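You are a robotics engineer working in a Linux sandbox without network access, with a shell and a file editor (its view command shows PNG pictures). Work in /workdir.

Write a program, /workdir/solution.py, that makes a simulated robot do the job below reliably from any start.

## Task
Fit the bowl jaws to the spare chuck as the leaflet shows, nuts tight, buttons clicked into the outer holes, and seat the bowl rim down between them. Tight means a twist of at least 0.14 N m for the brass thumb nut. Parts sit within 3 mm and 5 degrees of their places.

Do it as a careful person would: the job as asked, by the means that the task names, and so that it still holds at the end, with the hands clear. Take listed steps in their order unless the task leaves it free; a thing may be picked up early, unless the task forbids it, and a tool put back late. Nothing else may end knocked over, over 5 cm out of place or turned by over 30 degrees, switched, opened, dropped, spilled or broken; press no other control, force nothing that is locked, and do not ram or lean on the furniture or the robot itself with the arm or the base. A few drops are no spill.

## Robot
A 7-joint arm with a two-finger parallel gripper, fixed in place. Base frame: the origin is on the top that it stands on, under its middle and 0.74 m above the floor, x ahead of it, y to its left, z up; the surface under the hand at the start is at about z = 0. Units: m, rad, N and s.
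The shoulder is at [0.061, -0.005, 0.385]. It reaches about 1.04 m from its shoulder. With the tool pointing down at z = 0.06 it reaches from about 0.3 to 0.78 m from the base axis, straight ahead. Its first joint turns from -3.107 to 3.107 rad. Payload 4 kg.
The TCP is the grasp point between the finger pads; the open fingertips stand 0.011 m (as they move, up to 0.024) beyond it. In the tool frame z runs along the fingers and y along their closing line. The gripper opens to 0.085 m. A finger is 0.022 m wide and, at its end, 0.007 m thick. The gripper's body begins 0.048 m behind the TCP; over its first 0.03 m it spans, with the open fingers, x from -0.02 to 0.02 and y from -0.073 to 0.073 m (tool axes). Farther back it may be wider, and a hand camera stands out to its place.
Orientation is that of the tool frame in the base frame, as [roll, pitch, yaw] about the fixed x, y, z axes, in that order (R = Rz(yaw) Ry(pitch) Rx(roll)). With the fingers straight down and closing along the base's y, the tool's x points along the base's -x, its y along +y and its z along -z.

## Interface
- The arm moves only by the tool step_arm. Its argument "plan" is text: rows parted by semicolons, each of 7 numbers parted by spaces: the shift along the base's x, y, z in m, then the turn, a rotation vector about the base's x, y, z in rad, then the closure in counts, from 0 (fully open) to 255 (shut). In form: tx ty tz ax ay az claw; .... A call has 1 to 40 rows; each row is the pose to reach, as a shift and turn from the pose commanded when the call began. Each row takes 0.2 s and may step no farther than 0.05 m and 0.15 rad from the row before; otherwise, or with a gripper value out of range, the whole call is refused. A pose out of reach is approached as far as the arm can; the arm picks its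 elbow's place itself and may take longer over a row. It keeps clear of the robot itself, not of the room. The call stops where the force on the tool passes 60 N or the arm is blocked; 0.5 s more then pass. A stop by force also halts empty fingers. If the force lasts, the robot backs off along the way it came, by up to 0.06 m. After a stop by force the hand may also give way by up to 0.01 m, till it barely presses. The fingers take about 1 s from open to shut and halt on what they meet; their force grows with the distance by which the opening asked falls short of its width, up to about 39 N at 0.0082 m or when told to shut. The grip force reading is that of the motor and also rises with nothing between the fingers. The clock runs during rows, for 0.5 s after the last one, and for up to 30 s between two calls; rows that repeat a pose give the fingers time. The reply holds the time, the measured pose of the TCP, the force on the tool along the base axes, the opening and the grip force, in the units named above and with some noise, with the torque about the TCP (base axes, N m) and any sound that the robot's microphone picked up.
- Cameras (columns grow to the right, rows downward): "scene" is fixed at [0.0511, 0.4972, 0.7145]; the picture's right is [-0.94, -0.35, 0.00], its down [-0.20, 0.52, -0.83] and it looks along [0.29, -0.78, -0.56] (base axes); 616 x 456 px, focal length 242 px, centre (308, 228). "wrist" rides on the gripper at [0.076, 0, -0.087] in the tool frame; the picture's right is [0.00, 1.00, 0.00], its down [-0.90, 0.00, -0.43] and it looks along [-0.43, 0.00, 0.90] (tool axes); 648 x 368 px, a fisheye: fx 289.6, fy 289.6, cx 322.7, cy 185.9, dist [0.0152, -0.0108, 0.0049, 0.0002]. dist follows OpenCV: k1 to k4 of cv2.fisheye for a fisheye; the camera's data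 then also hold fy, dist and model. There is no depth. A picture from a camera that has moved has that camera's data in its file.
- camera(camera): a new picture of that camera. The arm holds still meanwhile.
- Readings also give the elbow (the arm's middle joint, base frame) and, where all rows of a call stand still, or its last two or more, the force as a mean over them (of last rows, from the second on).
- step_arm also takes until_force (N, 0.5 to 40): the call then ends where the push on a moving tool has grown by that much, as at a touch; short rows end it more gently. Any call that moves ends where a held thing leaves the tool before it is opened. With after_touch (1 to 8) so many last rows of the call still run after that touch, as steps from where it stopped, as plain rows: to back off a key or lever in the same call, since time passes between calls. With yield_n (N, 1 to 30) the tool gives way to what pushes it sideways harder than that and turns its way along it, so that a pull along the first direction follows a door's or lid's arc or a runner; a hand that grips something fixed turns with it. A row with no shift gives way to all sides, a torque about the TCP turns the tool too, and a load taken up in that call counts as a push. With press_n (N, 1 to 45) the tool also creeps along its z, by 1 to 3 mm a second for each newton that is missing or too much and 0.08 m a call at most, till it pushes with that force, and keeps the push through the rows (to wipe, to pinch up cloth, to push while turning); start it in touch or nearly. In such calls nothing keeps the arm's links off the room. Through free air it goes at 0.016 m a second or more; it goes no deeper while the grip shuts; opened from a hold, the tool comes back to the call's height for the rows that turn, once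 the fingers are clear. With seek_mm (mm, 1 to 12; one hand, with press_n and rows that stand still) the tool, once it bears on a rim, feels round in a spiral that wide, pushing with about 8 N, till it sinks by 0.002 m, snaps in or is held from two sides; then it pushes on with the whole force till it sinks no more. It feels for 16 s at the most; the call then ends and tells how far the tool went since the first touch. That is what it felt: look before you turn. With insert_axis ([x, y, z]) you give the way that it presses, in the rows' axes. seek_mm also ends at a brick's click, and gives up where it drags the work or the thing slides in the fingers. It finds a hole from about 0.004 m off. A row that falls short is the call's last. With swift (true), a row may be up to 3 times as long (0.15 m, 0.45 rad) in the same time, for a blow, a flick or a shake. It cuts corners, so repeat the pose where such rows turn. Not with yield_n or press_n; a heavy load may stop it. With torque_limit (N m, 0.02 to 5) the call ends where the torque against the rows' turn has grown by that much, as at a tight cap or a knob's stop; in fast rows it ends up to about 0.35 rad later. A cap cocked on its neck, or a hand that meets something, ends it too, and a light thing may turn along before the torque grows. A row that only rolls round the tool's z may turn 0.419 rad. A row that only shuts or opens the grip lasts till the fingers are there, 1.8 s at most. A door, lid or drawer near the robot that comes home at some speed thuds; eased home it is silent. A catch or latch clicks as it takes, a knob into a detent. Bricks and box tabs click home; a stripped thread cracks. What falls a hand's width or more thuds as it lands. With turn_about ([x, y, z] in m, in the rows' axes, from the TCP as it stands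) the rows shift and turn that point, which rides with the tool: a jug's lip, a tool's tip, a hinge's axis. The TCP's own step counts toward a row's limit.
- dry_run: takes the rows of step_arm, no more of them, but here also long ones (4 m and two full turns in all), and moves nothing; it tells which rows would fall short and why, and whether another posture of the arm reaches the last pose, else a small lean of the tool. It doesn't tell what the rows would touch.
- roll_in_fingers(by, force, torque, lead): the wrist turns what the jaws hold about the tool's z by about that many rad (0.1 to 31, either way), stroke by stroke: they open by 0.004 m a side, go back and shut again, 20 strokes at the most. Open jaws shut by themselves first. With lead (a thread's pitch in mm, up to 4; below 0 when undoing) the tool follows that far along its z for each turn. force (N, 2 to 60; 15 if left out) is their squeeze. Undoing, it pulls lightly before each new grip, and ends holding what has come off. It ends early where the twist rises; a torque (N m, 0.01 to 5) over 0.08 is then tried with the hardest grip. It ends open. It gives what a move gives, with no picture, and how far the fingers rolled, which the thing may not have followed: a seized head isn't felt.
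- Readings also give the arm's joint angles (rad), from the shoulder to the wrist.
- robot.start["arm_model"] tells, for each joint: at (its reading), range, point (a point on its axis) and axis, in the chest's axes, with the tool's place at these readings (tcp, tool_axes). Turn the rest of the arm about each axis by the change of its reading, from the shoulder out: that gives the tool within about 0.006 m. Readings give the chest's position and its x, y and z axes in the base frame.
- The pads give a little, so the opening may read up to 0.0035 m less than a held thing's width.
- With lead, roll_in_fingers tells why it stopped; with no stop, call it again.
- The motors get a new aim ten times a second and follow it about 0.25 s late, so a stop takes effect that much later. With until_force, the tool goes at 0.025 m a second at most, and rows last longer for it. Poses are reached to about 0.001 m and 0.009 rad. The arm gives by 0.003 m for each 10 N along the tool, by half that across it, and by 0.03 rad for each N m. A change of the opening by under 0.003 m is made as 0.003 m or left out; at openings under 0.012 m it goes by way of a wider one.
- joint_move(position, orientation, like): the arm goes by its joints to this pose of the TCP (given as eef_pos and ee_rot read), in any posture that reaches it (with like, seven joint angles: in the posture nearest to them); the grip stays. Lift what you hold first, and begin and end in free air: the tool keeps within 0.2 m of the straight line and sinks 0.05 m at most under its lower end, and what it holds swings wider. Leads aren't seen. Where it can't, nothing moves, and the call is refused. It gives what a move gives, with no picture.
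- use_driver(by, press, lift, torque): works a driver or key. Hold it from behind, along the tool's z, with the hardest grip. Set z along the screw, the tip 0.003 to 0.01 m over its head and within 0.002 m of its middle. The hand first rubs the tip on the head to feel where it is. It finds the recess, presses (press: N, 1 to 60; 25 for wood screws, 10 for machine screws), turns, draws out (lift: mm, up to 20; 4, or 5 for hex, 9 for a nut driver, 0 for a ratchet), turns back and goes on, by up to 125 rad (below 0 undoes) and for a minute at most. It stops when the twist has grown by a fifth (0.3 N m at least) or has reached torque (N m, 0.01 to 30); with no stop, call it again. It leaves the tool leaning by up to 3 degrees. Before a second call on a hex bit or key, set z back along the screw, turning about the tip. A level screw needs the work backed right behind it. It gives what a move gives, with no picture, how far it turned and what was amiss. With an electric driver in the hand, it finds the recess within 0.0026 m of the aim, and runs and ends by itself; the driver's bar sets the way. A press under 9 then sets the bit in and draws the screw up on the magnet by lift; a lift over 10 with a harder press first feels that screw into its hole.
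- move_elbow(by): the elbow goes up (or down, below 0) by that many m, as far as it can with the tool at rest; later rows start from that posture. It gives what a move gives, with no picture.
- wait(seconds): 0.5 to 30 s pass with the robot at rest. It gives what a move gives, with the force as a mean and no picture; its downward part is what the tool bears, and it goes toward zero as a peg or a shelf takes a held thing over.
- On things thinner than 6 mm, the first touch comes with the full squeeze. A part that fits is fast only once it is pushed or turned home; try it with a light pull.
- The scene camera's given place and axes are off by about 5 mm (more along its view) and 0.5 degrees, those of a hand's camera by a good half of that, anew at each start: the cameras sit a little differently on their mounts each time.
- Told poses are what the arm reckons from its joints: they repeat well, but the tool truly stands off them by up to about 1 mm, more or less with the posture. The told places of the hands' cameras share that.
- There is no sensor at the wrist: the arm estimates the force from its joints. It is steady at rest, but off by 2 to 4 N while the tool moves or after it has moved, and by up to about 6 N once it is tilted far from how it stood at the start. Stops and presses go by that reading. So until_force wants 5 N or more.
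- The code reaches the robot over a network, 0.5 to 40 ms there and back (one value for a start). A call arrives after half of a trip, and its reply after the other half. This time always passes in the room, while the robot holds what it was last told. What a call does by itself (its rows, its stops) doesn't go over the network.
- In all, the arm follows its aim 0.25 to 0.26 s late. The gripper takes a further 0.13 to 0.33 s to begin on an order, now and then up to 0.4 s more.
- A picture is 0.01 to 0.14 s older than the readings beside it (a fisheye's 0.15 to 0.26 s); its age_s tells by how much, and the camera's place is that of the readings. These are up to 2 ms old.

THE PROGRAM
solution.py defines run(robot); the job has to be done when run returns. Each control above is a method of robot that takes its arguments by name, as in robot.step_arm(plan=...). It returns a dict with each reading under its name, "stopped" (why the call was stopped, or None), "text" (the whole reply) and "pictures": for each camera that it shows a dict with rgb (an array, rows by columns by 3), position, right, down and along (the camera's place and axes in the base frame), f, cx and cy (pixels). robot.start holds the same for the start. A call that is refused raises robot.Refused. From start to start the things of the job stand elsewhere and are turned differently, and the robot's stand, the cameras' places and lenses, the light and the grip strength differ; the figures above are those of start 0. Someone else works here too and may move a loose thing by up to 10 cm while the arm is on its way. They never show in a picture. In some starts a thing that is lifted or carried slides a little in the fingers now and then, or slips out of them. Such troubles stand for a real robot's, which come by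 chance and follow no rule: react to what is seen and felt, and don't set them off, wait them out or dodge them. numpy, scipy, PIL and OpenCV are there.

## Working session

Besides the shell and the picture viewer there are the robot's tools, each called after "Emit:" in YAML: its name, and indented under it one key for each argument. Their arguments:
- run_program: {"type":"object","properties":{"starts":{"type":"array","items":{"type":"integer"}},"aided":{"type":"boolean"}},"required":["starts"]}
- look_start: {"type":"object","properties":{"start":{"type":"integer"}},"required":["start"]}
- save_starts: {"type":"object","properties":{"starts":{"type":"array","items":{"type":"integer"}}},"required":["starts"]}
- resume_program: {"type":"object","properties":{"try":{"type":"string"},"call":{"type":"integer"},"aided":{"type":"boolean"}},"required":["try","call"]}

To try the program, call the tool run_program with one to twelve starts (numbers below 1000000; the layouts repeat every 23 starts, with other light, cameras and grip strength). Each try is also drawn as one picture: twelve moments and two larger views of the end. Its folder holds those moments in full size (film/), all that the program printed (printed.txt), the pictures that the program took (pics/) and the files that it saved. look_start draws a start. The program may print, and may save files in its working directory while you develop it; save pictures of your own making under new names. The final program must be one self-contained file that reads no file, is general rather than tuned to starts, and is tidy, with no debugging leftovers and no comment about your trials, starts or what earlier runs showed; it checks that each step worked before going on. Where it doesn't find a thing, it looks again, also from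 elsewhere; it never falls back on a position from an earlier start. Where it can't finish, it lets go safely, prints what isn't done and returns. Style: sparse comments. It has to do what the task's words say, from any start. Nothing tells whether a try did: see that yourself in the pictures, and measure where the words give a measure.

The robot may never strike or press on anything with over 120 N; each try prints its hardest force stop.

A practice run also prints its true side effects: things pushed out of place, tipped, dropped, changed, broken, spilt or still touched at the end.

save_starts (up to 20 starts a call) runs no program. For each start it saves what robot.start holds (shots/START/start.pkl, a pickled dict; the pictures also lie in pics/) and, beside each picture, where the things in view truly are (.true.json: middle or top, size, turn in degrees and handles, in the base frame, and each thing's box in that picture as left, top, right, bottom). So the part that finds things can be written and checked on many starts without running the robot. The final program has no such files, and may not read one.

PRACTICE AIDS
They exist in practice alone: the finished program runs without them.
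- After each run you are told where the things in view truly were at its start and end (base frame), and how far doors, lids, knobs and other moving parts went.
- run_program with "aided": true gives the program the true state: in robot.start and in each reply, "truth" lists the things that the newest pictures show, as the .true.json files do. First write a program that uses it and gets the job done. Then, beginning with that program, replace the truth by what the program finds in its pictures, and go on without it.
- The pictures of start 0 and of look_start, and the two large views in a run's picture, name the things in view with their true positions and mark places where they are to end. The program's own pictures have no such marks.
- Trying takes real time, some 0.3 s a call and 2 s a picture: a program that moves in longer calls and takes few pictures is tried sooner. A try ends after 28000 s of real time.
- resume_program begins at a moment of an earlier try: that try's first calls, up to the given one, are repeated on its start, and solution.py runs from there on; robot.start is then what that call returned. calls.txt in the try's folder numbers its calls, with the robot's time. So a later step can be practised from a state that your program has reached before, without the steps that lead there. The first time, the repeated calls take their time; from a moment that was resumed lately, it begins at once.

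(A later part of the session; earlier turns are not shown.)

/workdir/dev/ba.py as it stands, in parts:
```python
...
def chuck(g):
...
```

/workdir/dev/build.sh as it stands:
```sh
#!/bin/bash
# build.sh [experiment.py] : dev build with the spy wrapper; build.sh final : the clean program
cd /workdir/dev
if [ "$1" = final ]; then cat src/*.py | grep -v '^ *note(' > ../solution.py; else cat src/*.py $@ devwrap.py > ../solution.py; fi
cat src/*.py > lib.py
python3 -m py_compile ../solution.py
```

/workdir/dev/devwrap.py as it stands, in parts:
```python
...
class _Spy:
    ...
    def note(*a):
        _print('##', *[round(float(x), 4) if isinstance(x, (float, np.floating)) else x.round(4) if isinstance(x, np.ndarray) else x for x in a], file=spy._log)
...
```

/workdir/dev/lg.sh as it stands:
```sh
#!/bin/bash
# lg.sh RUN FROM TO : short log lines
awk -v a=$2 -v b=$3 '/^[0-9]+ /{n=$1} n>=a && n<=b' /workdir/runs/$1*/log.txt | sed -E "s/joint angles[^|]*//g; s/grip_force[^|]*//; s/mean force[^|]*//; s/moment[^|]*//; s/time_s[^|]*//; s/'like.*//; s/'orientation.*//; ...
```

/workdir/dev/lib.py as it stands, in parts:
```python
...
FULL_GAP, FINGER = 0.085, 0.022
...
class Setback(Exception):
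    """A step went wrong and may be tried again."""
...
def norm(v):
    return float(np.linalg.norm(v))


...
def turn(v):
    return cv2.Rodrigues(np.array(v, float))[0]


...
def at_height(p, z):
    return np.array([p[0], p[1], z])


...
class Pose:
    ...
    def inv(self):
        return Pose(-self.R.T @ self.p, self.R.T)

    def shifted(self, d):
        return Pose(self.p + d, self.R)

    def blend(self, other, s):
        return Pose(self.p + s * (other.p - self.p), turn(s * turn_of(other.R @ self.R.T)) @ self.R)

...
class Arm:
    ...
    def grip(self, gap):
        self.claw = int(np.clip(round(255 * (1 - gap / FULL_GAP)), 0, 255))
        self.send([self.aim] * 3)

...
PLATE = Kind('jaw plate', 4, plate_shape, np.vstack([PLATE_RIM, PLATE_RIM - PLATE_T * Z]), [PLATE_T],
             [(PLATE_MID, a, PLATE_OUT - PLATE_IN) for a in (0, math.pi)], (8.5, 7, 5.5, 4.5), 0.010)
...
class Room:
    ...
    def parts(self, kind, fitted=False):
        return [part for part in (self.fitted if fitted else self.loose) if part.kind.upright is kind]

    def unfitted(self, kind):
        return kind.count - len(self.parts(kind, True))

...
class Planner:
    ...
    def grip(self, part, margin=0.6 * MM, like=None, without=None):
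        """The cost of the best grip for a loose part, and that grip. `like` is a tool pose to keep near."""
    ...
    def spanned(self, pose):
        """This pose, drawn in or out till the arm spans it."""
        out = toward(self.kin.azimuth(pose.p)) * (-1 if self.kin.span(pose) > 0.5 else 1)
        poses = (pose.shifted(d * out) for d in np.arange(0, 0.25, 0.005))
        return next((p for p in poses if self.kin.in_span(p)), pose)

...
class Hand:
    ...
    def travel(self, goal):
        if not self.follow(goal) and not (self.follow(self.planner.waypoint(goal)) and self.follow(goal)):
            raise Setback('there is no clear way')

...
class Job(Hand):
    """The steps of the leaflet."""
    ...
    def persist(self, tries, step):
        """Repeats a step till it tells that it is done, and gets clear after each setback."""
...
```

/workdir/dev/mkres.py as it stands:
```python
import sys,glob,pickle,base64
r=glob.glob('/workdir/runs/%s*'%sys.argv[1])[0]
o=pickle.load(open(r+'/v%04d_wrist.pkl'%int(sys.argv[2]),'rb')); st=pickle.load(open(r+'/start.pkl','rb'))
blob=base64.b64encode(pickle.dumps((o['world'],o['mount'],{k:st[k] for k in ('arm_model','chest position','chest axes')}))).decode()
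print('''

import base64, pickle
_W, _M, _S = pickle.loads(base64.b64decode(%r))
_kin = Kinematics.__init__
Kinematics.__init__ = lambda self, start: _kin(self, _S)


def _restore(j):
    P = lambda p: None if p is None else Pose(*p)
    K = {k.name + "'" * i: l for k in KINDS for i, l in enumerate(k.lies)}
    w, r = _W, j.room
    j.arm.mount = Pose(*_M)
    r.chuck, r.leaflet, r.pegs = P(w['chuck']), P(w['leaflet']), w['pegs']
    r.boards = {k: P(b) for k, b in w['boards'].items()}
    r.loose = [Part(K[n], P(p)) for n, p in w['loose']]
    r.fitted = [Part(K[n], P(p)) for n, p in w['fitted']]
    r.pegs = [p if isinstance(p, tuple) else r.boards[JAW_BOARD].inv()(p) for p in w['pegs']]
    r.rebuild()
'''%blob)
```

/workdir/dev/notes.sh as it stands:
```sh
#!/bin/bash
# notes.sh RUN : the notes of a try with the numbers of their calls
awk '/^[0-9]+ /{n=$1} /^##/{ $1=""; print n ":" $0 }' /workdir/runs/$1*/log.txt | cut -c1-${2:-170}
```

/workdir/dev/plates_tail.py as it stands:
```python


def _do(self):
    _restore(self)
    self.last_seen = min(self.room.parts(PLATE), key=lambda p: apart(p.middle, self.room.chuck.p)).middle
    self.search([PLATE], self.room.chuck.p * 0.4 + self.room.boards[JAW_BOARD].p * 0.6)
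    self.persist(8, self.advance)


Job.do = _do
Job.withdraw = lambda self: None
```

```bash
cd /workdir/dev; ./notes.sh 031_start174 200; ./lg.sh 031_start174 18 125 250 | grep -v '^##' | cut -c1-260 | awk 'NR<=100'
```

```text
: a jaw plate is upside down
7: located button 0 [ 0.5809 -0.0835 0.106 ]
7: grip 0.016 0.0 0.0 True
13: park [ 0.6624 -0.1771 0.043 ] [ 0.0015 -0.0021 -1. ]
18: parked [ 0.113 -0.0022 -0.1006] [-0.6 -0.4 0.3]
26: sight 0.90 285 [-0.2298 -0.2012]
26: inspect thumb nut 0.74 92 [0.0125 0.1003 0.8756] 0.0
28: undo 0.8756 0.0317 None
34: sight 0.84 284 [ 0.2601 -0.0561]
34: inspect thumb nut 0.79 92 [0.009 0.1207 3.5244] 0.0
36: undo 3.5244 0.0317 None
42: sight 0.87 287 [-0.2498 0.0555]
42: inspect thumb nut 0.79 92 [0.01 0.1178 5.8478] 0.0
44: undo 5.8478 0.0209 it has come off its thread and is still held
45: park [ 0.4425 -0.0001 0.032 ] [ 0. 0. -1.]
50: parked [-0.4245 0.2464 1.1764] [0.4 1.1 2.7]
52: free
59: located jaw plate [ 0.5527 -0.0829 0.0901] 1.0695 -27.938
59: grip 0.0585 0.0 4.0 False
67: park [ 0.5987 -0.3042 0.028 ] [ 0.002 0.0013 -1. ]
72: parked [-0.0956 -0.4706 0.3883] [ 0.4 -0.1 -1.2]
81: grip 0.0585 55.0 1.9199 True
89: park [ 0.6128 -0.2901 0.028 ] [-0.4094 -0.7108 -0.572 ]
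94: parked [ 0.5264 -0.2075 0.3461] [-2. 2.2 -0.9]
105: grip 0.0585 0.0 0.0 True
116: feel 0.97 173 [-0.1573 -0.1788 -0.2047] [-0.4318 -0.1297 -0.3623] 0.0589
116: sight 0.89 247 [0.3362 0.1602]
116: offer [ 0.1671 -0.3561 -21.9055]
119: feel 0.94 173 [ 0. 0.0011 -0.007 ] [ 0.075 0.0948 -0.0182] 0.0589
119: sight 0.82 238 [-0.3548 -0.0348]
119: offer [-0.0647 -0.2856 0.2877]
121: lower 0.4119 [-0.8 -0.1 4.7]
125: sight 0.66 355 [-0.0456 0.2043]
125: confirm 0.97 0.97 201 [0.1572 0.0033 0. ] 0.2114
125: The jaws are fitted and the bowl is seated.
18 step_arm {'until_force': 5, 'rows': (11, ' 0 0 -0.0200 0 0 0 255')} -> p: [0.6625, -0.1771, 0.0551] ee_rot: [3.14, -0.002, -0.258] F: [-0.6, -0.4, 0.3] g: 0.016 stopped in row 11: the force on the tool changed by as much as was asked
19 step_arm {'rows': (3, ' 0 0 0 0 0 0 172')} -> p: [0.6626, -0.1772, 0.0551] ee_rot: [3.14, -0.002, -0.258] F: [-0.3, -0.2, -0.2] g: 0.0272 
20 step_arm {'rows': (6, ' 0 0 0.0300 0 0 0 172')} -> p: [0.6622, -0.1769, 0.0848] ee_rot: [3.14, -0.002, -0.258] F: [0.4, 1.5, -2.7] g: 0.0272 
21 step_arm {'rows': (3, ' 0 0 0 0 0 0 158')} -> p: [0.6623, -0.1769, 0.0847] ee_rot: [3.14, -0.002, -0.258] F: [0.5, 1.6, -3.0] g: 0.0324 
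22 joint_move {'position': [0.6623, -0.1769, 0.16], -> p: [0.6619, -0.1765, 0.1604] ee_rot: [3.14, -0.003, -0.258] F: [0.7, 0.3, -1.8] g: 0.0324 
23 joint_move {'position': [0.5460, -0.0956, 0.16], -> p: [0.5463, -0.0953, 0.1606] ee_rot: [3.14, -0.005, -0.194] F: [0.6, -0.1, -1.7] g: 0.0324 
24 joint_move {'position': [0.5460, -0.0956, 0.1453], -> p: [0.5462, -0.0956, 0.1451] ee_rot: [3.14, -0.003, -0.196] F: [-1.3, 0.6, 0.1] g: 0.0324 
26 camera wrist
27 step_arm {'rows': (7, ' -0.0002 -0.0002 -0.0241 0 0 -0.0004 158')} -> p: [0.5454, -0.0958, 0.121] ee_rot: [3.14, -0.003, -0.196] F: [1.1, 0.6, 1.8] g: 0.0324 
28 roll_in_fingers {'by': -31, 'lead': -1.0, 'torque': 0.6} -> p: [0.5466, -0.0956, 0.1236] ee_rot: [3.136, 0.016, -2.993] F: [0.5, 1.1, -1.2] g: 0.0317 fingers rolled: -16.057 strokes: 6
29 step_arm {'rows': (9, ' 0 0 0.0250 0 0 0 160')} -> p: [0.5464, -0.0958, 0.1485] ee_rot: [3.136, 0.016, -2.993] F: [1.1, -0.4, -1.5] g: 0.0317 
30 joint_move {'position': [0.5464, -0.0958, 0.23], -> p: [0.5462, -0.0961, 0.2299] ee_rot: [3.134, 0.014, -2.988] F: [0.7, 1.5, -1.0] g: 0.0317 
31 joint_move {'position': [0.5458, -0.0958, 0.23], -> p: [0.5461, -0.0963, 0.2298] ee_rot: [-3.14, 0.001, -0.194] F: [0.5, 0.7, -0.5] g: 0.0317 
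32 joint_move {'position': [0.5458, -0.0958, 0.1453], -> p: [0.5459, -0.0961, 0.1446] ee_rot: [-3.14, 0.003, -0.194] F: [0.8, 0.9, 1.6] g: 0.0311 
34 camera wrist
35 step_arm {'rows': (7, ' 0.0002 -0.0000 -0.0214 0 0 -0.0000 160')} -> p: [0.5461, -0.0965, 0.1236] ee_rot: [-3.14, 0.001, -0.194] F: [-0.2, -0.5, 0.5] g: 0.0311 
36 roll_in_fingers {'by': -31, 'lead': -1.0, 'torque': 0.6} -> p: [0.546, -0.0955, 0.1273] ee_rot: [-3.14, 0.005, -2.986] F: [0.7, 0.4, -1.2] g: 0.0317 fingers rolled: -16.057 strokes: 6
37 step_arm {'rows': (9, ' 0 0 0.0250 0 0 0 160')} -> p: [0.5463, -0.0956, 0.1524] ee_rot: [-3.14, 0.005, -2.986] F: [1.3, 1.3, -2.0] g: 0.0317 
38 joint_move {'position': [0.5463, -0.0956, 0.19], -> p: [0.5463, -0.0955, 0.19] ee_rot: [-3.14, 0.007, -2.985] F: [-0.2, -0.3, -0.9] g: 0.0317 
39 joint_move {'position': [0.5460, -0.0959, 0.19], -> p: [0.5462, -0.0963, 0.1898] ee_rot: [3.14, 0.002, -0.197] F: [-0.1, 0.4, -0.6] g: 0.0317 
40 joint_move {'position': [0.5460, -0.0959, 0.1453], -> p: [0.546, -0.0964, 0.1451] ee_rot: [3.14, 0.002, -0.197] F: [2.1, 0.2, 1.0] g: 0.0317 
42 camera wrist
43 step_arm {'rows': (6, ' -0.0002 0.0000 -0.0191 0 0 0.0000 160')} -> p: [0.5457, -0.0961, 0.1262] ee_rot: [3.14, 0.002, -0.197] F: [0.6, 0.1, 0.5] g: 0.0317 
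44 roll_in_fingers {'by': -31, 'lead': -1.0, 'torque': 0.6} -> p: [0.546, -0.0955, 0.1323] ee_rot: [-3.138, -0.004, -2.988] F: [0.5, -1.1, -1.1] g: 0.0209 fingers rolled: -6.632 strokes: 3 stopped: it has come off its thread and is still held
45 step_arm {'rows': (9, ' 0 0 0.0250 0 0 0 255')} -> p: [0.5461, -0.0958, 0.1581] ee_rot: [-3.138, -0.004, -2.988] F: [-0.5, 0.5, -0.7] g: 0.0209 
46 joint_move {'position': [0.5461, -0.0958, 0.23], -> p: [0.5457, -0.096, 0.2303] ee_rot: [-3.136, -0.004, -2.986] F: [1.3, 1.3, -0.4] g: 0.0209 
47 joint_move {'position': [0.4425, -0.0001, 0.23], -> p: [0.4421, -0.0002, 0.23] ee_rot: [3.141, 0.002, -2.986] F: [1.3, -0.8, -0.5] g: 0.0209 
48 joint_move {'position': [0.4425, -0.0001, 0.0833], -> p: [0.4429, -0.0005, 0.0835] ee_rot: [3.138, -0.004, -2.986] F: [0.2, 0.9, -0.9] g: 0.0209 
49 step_arm {'rows': (5, ' 0 0 -0.0210 0 0 0 255')} -> p: [0.4423, -0.0003, 0.0617] ee_rot: [3.138, -0.004, -2.986] F: [0.9, 1.4, 1.6] g: 0.0209 
50 step_arm {'until_force': 5, 'rows': (10, ' 0 0 -0.0200 0 0 0 255')} -> p: [0.4421, 0.0001, 0.0495] ee_rot: [3.138, -0.004, -2.986] F: [0.4, 1.1, 2.7] g: 0.0209 stopped in row 9: the force on the tool changed by as much as was asked
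51 step_arm {'rows': (3, ' 0 0 0 0 0 0 158')} -> p: [0.4429, -0.0002, 0.0496] ee_rot: [3.138, -0.004, -2.986] F: [0.2, 0.9, 1.0] g: 0.0324 
52 step_arm {'rows': (6, ' 0 0 0.0300 0 0 0 158')} -> p: [0.4426, -0.0004, 0.0796] ee_rot: [3.138, -0.004, -2.985] F: [-0.4, -0.6, -1.2] g: 0.0324 
53 step_arm {'rows': (3, ' 0 0 0 0 0 0 49')} -> p: [0.4426, -0.0004, 0.0796] ee_rot: [3.138, -0.004, -2.985] F: [-0.3, -0.5, -1.2] g: 0.0684 
54 joint_move {'position': [0.5259, -0.0441, 0.2091], -> p: [0.5259, -0.044, 0.2092] ee_rot: [3.14, -0.318, -0.955] F: [-0.4, 0.0, -2.2] g: 0.0684 
56 camera wrist
57 joint_move {'position': [0.5262, -0.0440, 0.1551], -> p: [0.5263, -0.0442, 0.1548] ee_rot: [3.14, -0.318, -0.955] F: [-0.7, -0.1, 1.1] g: 0.0684 
59 camera wrist
60 step_arm {'rows': (3, ' 0 0 0 0 0 0 49')} -> p: [0.5263, -0.0442, 0.1548] ee_rot: [3.14, -0.318, -0.955] F: [-0.6, -0.2, 1.1] g: 0.0684 
61 joint_move {'position': [0.5533, -0.0823, 0.1359], -> p: [0.5536, -0.0824, 0.1359] ee_rot: [3.127, 0.005, -0.487] F: [-0.6, 0.3, -0.6] g: 0.0684 
62 step_arm {'rows': (3, ' 0 0 0 0 0 0 49')} -> p: [0.5535, -0.0822, 0.136] ee_rot: [3.127, 0.005, -0.487] F: [-0.3, 0.5, -0.7] g: 0.0684 
63 step_arm {'rows': (4, ' -0.0001 -0.0001 -0.0130 0 0 0 49')} -> p: [0.5531, -0.0821, 0.1228] ee_rot: [3.127, 0.005, -0.487] F: [0.2, 0.1, 0.7] g: 0.0684 
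64 step_arm {'until_force': 8, 'rows': (6, ' -0.0003 -0.0002 -0.0220 0 0 0 49')} -> p: [0.5528, -0.0831, 0.1007] ee_rot: [3.126, 0.005, -0.487] F: [0.4, 0.7, 0.0] g: 0.0684 
65 step_arm {'rows': (3, ' 0 0 0 0 0 0 255')} -> p: [0.5527, -0.0832, 0.1009] ee_rot: [3.127, 0.005, -0.487] F: [0.2, 0.4, 0.0] g: 0.0589 
66 step_arm {'rows': (6, ' 0.0001 0.0001 0.0120 0 0 0 255')} -> p: [0.5534, -0.0831, 0.1126] ee_rot: [3.126, 0.005, -0.487] F: [-0.4, -0.5, -1.4] g: 0.0589 
67 step_arm {'rows': (5, ' 0 0 0.0250 0 0 0 255')} -> p: [0.5529, -0.083, 0.1375] ee_rot: [3.126, 0.005, -0.487] F: [0.4, 0.0, -2.7] g: 0.0589 
68 joint_move {'position': [0.5529, -0.083, 0.16], -> p: [0.5533, -0.0833, 0.1607] ee_rot: [3.127, 0.003, -0.487] F: [1.3, -0.7, -1.4] g: 0.0589 
69 joint_move {'position': [0.5986, -0.3045, 0.16], -> p: [0.5986, -0.3049, 0.1597] ee_rot: [-3.136, -0.003, -0.351] F: [0.8, 2.0, -0.3] g: 0.0589 
70 joint_move {'position': [0.5986, -0.3045, 0.0736], -> p: [0.5983, -0.3042, 0.0733] ee_rot: [-3.138, -0.003, -0.351] F: [0.2, -0.5, 0.0] g: 0.0589 
71 step_arm {'rows': (5, ' 0 0 -0.0210 0 0 0 255')} -> p: [0.5986, -0.3043, 0.0524] ee_rot: [-3.136, -0.003, -0.351] F: [-0.2, -0.2, -0.9] g: 0.0589 
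72 step_arm {'until_force': 5, 'rows': (10, ' 0 0 -0.0200 0 0 0 255')} -> p: [0.5986, -0.305, 0.039] ee_rot: [3.141, -0.002, -0.354] F: [0.4, -0.1, -1.2] g: 0.0589 stopped in row 10: the force on the tool changed by as much as was asked
73 step_arm {'rows': (3, ' 0 0 0 0 0 0 49')} -> p: [0.5986, -0.305, 0.0389] ee_rot: [3.141, -0.002, -0.354] F: [0.9, -0.1, -1.0] g: 0.0691 
74 step_arm {'rows': (6, ' 0 0 0.0300 0 0 0 49')} -> p: [0.5988, -0.3048, 0.0689] ee_rot: [3.141, -0.002, -0.354] F: [1.8, -1.3, -1.3] g: 0.0691 
75 step_arm {'rows': (3, ' 0 0 0 0 0 0 49')} -> p: [0.5988, -0.3048, 0.0689] ee_rot: [3.141, -0.002, -0.354] F: [1.9, -1.0, -1.3] g: 0.0691 
76 joint_move {'position': [0.5582, -0.2803, 0.1471], -> p: [0.5578, -0.2806, 0.1473] ee_rot: [3.14, -0.321, -0.511] F: [1.5, -0.7, -0.3] g: 0.0691 
78 camera wrist
79 joint_move {'position': [0.5579, -0.2809, 0.0931], -> p: [0.5583, -0.2808, 0.0933] ee_rot: [3.14, -0.319, -0.511] F: [1.1, 0.1, 1.0] g: 0.0691 
81 camera wrist
82 step_arm {'rows': (3, ' 0 0 0 0 0 0 49')} -> p: [0.5582, -0.2807, 0.0934] ee_rot: [3.14, -0.319, -0.51] F: [0.7, 0.2, 1.0] g: 0.0691 
83 joint_move {'position': [0.5899, -0.3012, 0.0746], -> p: [0.5908, -0.3011, 0.0751] ee_rot: [3.14, -0.958, -0.356] F: [-0.5, -1.9, -1.6] g: 0.0691 
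84 step_arm {'rows': (3, ' 0 0 0 0 0 0 49')} -> p: [0.5907, -0.3012, 0.0751] ee_rot: [3.14, -0.958, -0.356] F: [-0.6, -1.9, -1.5] g: 0.0691 
85 step_arm {'rows': (4, ' 0 0 -0.0130 0 0 0 49')} -> p: [0.5901, -0.3011, 0.0615] ee_rot: [3.14, -0.958, -0.356] F: [0.2, -1.1, -0.5] g: 0.0691 
86 step_arm {'until_force': 8, 'rows': (6, ' 0 0 -0.0220 0 0 0 49')} -> p: [0.5899, -0.3016, 0.0396] ee_rot: [3.14, -0.958, -0.356] F: [-0.9, -1.0, 1.6] g: 0.0691 
87 step_arm {'rows': (3, ' 0 0 0 0 0 0 255')} -> p: [0.5897, -0.3017, 0.0395] ee_rot: [3.14, -0.958, -0.356] F: [-0.8, -0.7, 1.6] g: 0.0589 
88 step_arm {'rows': (5, ' 0 0 0.0120 0 0 0 255')} -> p: [0.5903, -0.3015, 0.0515] ee_rot: [3.14, -0.958, -0.356] F: [-0.7, -1.1, -1.7] g: 0.0589 
89 step_arm {'rows': (5, ' 0 0 0.0250 0 0 0 255')} -> p: [0.5898, -0.3014, 0.0767] ee_rot: [3.14, -0.958, -0.356] F: [-1.0, -3.0, -2.3] g: 0.0589 
90 joint_move {'position': [0.5898, -0.3014, 0.23], -> p: [0.5896, -0.3012, 0.23] ee_rot: [-3.135, -0.96, -0.365] F: [-0.4, -0.8, -3.0] g: 0.0589 
91 joint_move {'position': [0.6026, -0.3083, 0.23], -> p: [0.6028, -0.309, 0.2306] ee_rot: [3.14, 0.958, 1.046] F: [-1.6, 3.2, -4.3] g: 0.0589 
92 joint_move {'position': [0.6026, -0.3083, 0.1080], -> p: [0.6031, -0.3084, 0.1075] ee_rot: [3.138, 0.96, 1.046] F: [-1.0, 2.7, -3.1] g: 0.0589 
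93 step_arm {'rows': (5, ' 0 0 -0.0210 0 0 0 255')} -> p: [0.6031, -0.3084, 0.0868] ee_rot: [3.138, 0.963, 1.045] F: [-1.0, 3.4, -1.8] g: 0.0589 
94 step_arm {'until_force': 5, 'rows': (11, ' 0 0 -0.0200 0 0 0 255')} -> p: [0.6032, -0.3086, 0.0734] ee_rot: [3.138, 0.963, 1.045] F: [-2.0, 2.2, -0.9] g: 0.0589 stopped in row 11: the force on the tool changed by as much as was asked
95 step_arm {'rows': (3, ' 0 0 0 0 0 0 0')} -> p: [0.6033, -0.3086, 0.0734] ee_rot: [3.138, 0.963, 1.045] F: [-2.0, 2.2, -1.4] g: 0.0851 
96 step_arm {'rows': (12, ' 0.0204 0.0355 0.0286 0 0 0 0')} -> p: [0.623, -0.2732, 0.1012] ee_rot: [3.138, 0.963, 1.045] F: [-3.4, 3.2, -4.1] g: 0.0851 
97 step_arm {'rows': (3, ' 0 0 0 0 0 0 49')} -> p: [0.623, -0.2732, 0.1012] ee_rot: [3.14, 0.963, 1.045] F: [-3.4, 3.4, -4.0] g: 0.0691 
98 step_arm {'rows': (6, ' 0 0 0.0300 0 0 0 49')} -> p: [0.6229, -0.2731, 0.1318] ee_rot: [3.138, 0.963, 1.045] F: [-1.8, 4.3, -2.4] g: 0.0691 
99 step_arm {'rows': (3, ' 0 0 0 0 0 0 49')} -> p: [0.6229, -0.2731, 0.1316] ee_rot: [3.14, 0.963, 1.045] F: [-1.8, 4.5, -2.5] g: 0.0691 
100 joint_move {'position': [0.6128, -0.2901, 0.1138], -> p: [0.6128, -0.2903, 0.1141] ee_rot: [-3.14, 0.0, 1.047] F: [0.5, -0.1, -1.5] g: 0.0691 
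102 camera wrist
103 step_arm {'rows': (6, ' 0.0061 -0.0046 -0.0450 0 0 0 49')} -> p: [0.6187, -0.2946, 0.0685] ee_rot: [-3.14, 0.0, 1.047] F: [0.3, 0.2, -0.1] g: 0.0691 
105 camera wrist
106 step_arm {'rows': (3, ' 0 0 0 0 0 0 49')} -> p: [0.6187, -0.2946, 0.0686] ee_rot: [-3.14, 0.0, 1.047] F: [0.3, 0.2, -0.1] g: 0.0691 
107 step_arm {'rows': (4, ' -0.0000 -0.0000 -0.0080 0 0 -0.1622 49')} -> p: [0.6186, -0.2943, 0.0606] ee_rot: [-3.138, 0.0, 0.89] F: [-0.1, -0.1, 0.6] g: 0.0691 
108 step_arm {'until_force': 8, 'rows': (6, ' 0 0 -0.0220 0 0 0 49')} -> p: [0.6193, -0.2951, 0.0391] ee_rot: [-3.138, 0.0, 0.89] F: [-0.3, 0.1, 0.5] g: 0.0691 
109 step_arm {'rows': (3, ' 0 0 0 0 0 0 255')} -> p: [0.6192, -0.2951, 0.0389] ee_rot: [-3.138, 0.0, 0.883] F: [-0.9, -0.2, 1.4] g: 0.0589 
110 step_arm {'rows': (6, ' 0 0 0.0120 0 0 0 255')} -> p: [0.619, -0.2946, 0.0508] ee_rot: [-3.138, 0.0, 0.883] F: [-0.6, 0.9, -3.6] g: 0.0589 
111 step_arm {'rows': (5, ' 0 0 0.0250 0 0 0 255')} -> p: [0.6192, -0.2947, 0.0758] ee_rot: [-3.138, 0.0, 0.883] F: [-0.4, -0.3, -2.4] g: 0.0589 
112 joint_move {'position': [0.6192, -0.2947, 0.16], -> p: [0.6191, -0.2946, 0.1605] ee_rot: [-3.138, 0.0, 0.883] F: [-0.1, -0.2, -2.1] g: 0.0589 
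113 joint_move {'position': [0.5525, -0.0831, 0.16], -> p: [0.5527, -0.0828, 0.1599] ee_rot: [-3.136, 0.0, -0.473] F: [0.7, -0.4, -1.2] g: 0.0589 
114 joint_move {'position': [0.5525, -0.0831, 0.1501], -> p: [0.5519, -0.0826, 0.15] ee_rot: [-3.136, 0.0, -0.473] F: [-0.4, -0.2, -2.0] g: 0.0589 
116 camera wrist
117 step_arm {'rows': (5, ' 0.0003 -0.0001 -0.0222 0.0056 -0.0054 -0.0063 255')} -> p: [0.5527, -0.083, 0.1279] ee_rot: [-3.126, -0.005, -0.482] F: [1.0, -0.9, 0.2] g: 0.0589 
119 camera wrist
120 step_arm {'rows': (3, ' -0.0003 -0.0000 -0.0000 -0.0003 0.0020 -0.0003 255')} -> p: [0.5526, -0.083, 0.1277] ee_rot: [-3.126, -0.005, -0.482] F: [1.1, -1.1, 0.4] g: 0.0589 
121 step_arm {'until_force': 6, 'rows': (15, ' 0 0 -0.0288 0 0 0 255')} -> p: [0.5527, -0.083, 0.1013] ee_rot: [-3.133, -0.001, -0.484] F: [-0.8, -0.1, 4.7] g: 0.0589 
122 step_arm {'rows': (3, ' 0 0 0 0 0 0 49')} -> p: [0.5527, -0.083, 0.1013] ee_rot: [-3.133, -0.001, -0.484] F: [0.4, -0.4, 0.8] g: 0.0691 
123 step_arm {'rows': (6, ' 0 0 0.0300 0 0 0 49')} -> p: [0.5523, -0.0829, 0.1293] ee_rot: [-3.133, -0.001, -0.484] F: [0.7, -0.4, -1.6] g: 0.0691 
125 camera wrist
```

View /workdir/runs/031_start174/film.png

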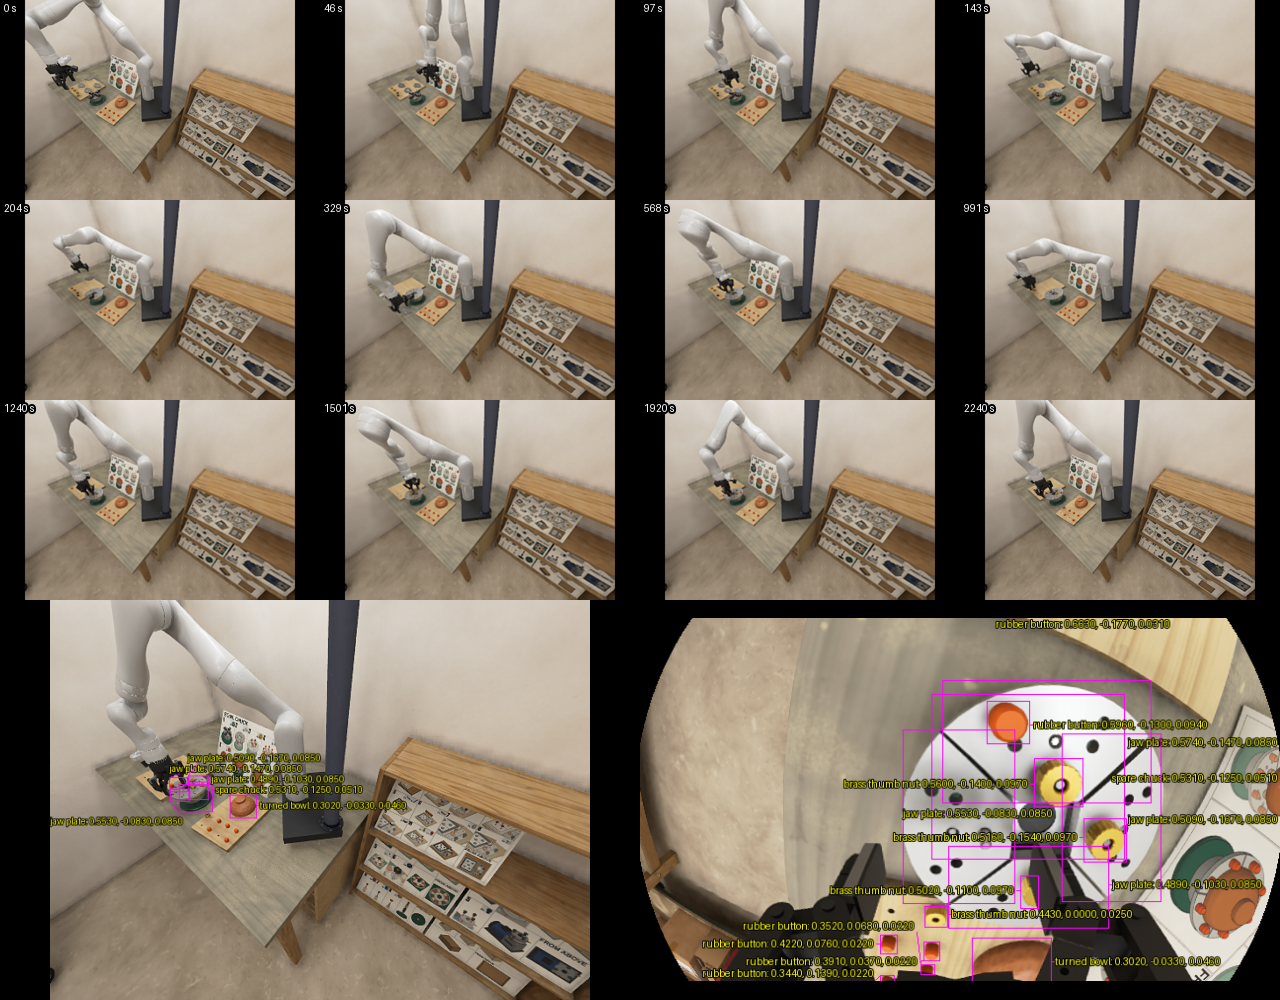

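```bash
cd /workdir/dev; cp -r src src_031; (python3 mkres.py 029_start173 174; cat plates_tail.py) > ex17.py; ./build.sh ex17.py
```

```text
(no output)
```

Emit:
resume_program:
  try: "029_start173"
  call: 173

```text
start 173: the program ran to its end; ended at 397 s after 47 calls; force stops 0; side effects: none; picture: runs/032_start173/film.png
truly, at the start (base frame, m): spare chuck middle [0.545, -0.068, 0.051], turned 130.0 degrees; jaw plate middle [0.807, -0.347, 0.019], turned 147.0 degrees; jaw plate middle [0.655, -0.189, 0.023], turned 135.0 degrees; jaw plate middle [0.683, -0.314, 0.023], turned -145.0 degrees; jaw plate middle [0.584, -0.26, 0.023], turned 135.0 degrees; turned bowl middle [0.285, 0.068, 0.046], turned 125.0 degrees; brass thumb nut middle [0.824, -0.244, 0.025], turned 135.0 degrees; rubber button middle [0.459, 0.099, 0.022], turned 125.0 degrees; rubber button middle [0.43, 0.14, 0.022], turned 125.0 degrees; brass thumb nut middle [0.781, -0.202, 0.025], turned 135.0 degrees; rubber button middle [0.402, 0.181, 0.022], turned 125.0 degrees; rubber button middle [0.373, 0.222, 0.022], turned 125.0 degrees; brass thumb nut middle [0.739, -0.159, 0.025], turned 135.0 degrees; rubber button middle [0.418, 0.07, 0.022], turned 125.0 degrees; rubber button middle [0.389, 0.111, 0.022], turned 125.0 degrees; rubber button middle [0.361, 0.152, 0.022], turned 125.0 degrees
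truly, at the end (base frame, m): spare chuck middle [0.545, -0.068, 0.051], turned 130.0 degrees; jaw plate middle [0.576, -0.105, 0.085], turned -140.0 degrees; jaw plate middle [0.582, -0.038, 0.085], turned -50.0 degrees; jaw plate middle [0.509, -0.099, 0.085], turned 130.0 degrees; turned bowl middle [0.285, 0.068, 0.046], turned 125.0 degrees; rubber button middle [0.459, 0.099, 0.022], turned 125.0 degrees; rubber button middle [0.43, 0.14, 0.022], turned 125.0 degrees; rubber button middle [0.402, 0.181, 0.022], turned 125.0 degrees; rubber button middle [0.373, 0.222, 0.022], turned 125.0 degrees; brass thumb nut middle [0.739, -0.159, 0.025], turned 135.0 degrees; rubber button middle [0.418, 0.07, 0.022], turned 125.0 degrees; rubber button middle [0.389, 0.111, 0.022], turned 125.0 degrees; brass thumb nut middle [0.697, -0.117, 0.025], turned 135.0 degrees; rubber button middle [0.361, 0.152, 0.022], turned 125.0 degrees; rubber button middle [0.332, 0.193, 0.022], turned 125.0 degrees; jaw board middle [0.689, -0.251, 0.013], turned 135.0 degrees
[47] The jaws are fitted and the bowl is seated.
```

```bash
cd /workdir/dev; ./notes.sh 032_start173 200
```

```text
4: board 0.98 1.00 51 [ 1.2056 -0.5485]
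4: board 0.95 0.96 100 [ 0.5724 -0.0688]
4: search [2]
11: located jaw plate [ 0.5343 -0.1471 0.021 ] 21.7871 167.649
12: drag [-96.5926 -25.8819 0. ] [ 0. 0.2588 -0.9659]
21: board 0.92 0.90 72 [0.1517 0.0597]
21: board 0.85 0.84 92 [0.6463 0.3745]
21: search [2]
28: grip 0.0585 5.0 0.1745 True
38: feel 0.96 181 [ 0.1908 -0.0521 -0.0645] [ 0.2299 -0.6546 0.1014] 0.0589
38: sight 0.97 239 [-0.0094 0.0089]
38: offer [ 0.0806 -0.1263 -22.2821]
41: feel 0.96 180 [-0.0085 -0.0015 -0.0173] [-0.2393 0.2076 -0.0607] 0.0589
41: sight 0.97 227 [-0.0299 -0.0064]
41: offer [ 0.0567 0.1415 -0.3979]
43: lower 0.4975 [-0.7 0.5 0.3]
47: sight 0.79 346 [-0.0595 -0.1758]
47: confirm 0.88 0.94 209 [0.045 0.0047 0. ] 0.5387
47: The jaws are fitted and the bowl is seated.
```

```bash
cd /workdir/dev; cat > ex18.py <<'E'


_offer = Job.offer
_S = dict(n=0, rng=None)


def _offer2(self, seat, hover):
    if _S['rng'] is None:
        _S['rng'] = np.random.default_rng(int(abs(self.room.chuck.p[0]) * 1e6))
    rng = _S['rng']
    n = len(self.room.parts(PLATE, True))
    if n in (1, 3) and _S.get(n) is None:
        _S[n] = True
        goal = (seat @ self.held.inv()).shifted((hover + 0.022) * Z)
        d = norm((goal.p - self.arm.pose.p)[:2])
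        p = self.arm.pose.blend(goal, float(np.clip(1 - rng.uniform(0.0, 0.1) / d, 0, 1)))
        p = Pose(at_height(p.p, 0.15), p.R @ turn(rng.uniform(-0.4, 0.4) * Y))
        self.travel(self.planner.spanned(p))
        note('DROP', self.arm.pose.p)
        self.last_seen = (self.arm.pose @ self.held)(self.kind.middle)
        self.arm.grip(FULL_GAP)
        self.held = None
        raise Setback('dropped on purpose')
    return _offer(self, seat, hover)


Job.offer = _offer2


def _do(self):
    self.persist(3, self.find_work)
    while self.room.unfitted(PLATE):
        self.persist(9, self.advance)


Job.do = _do
E
./build.sh ex18.py
```

```text
(no output)
```

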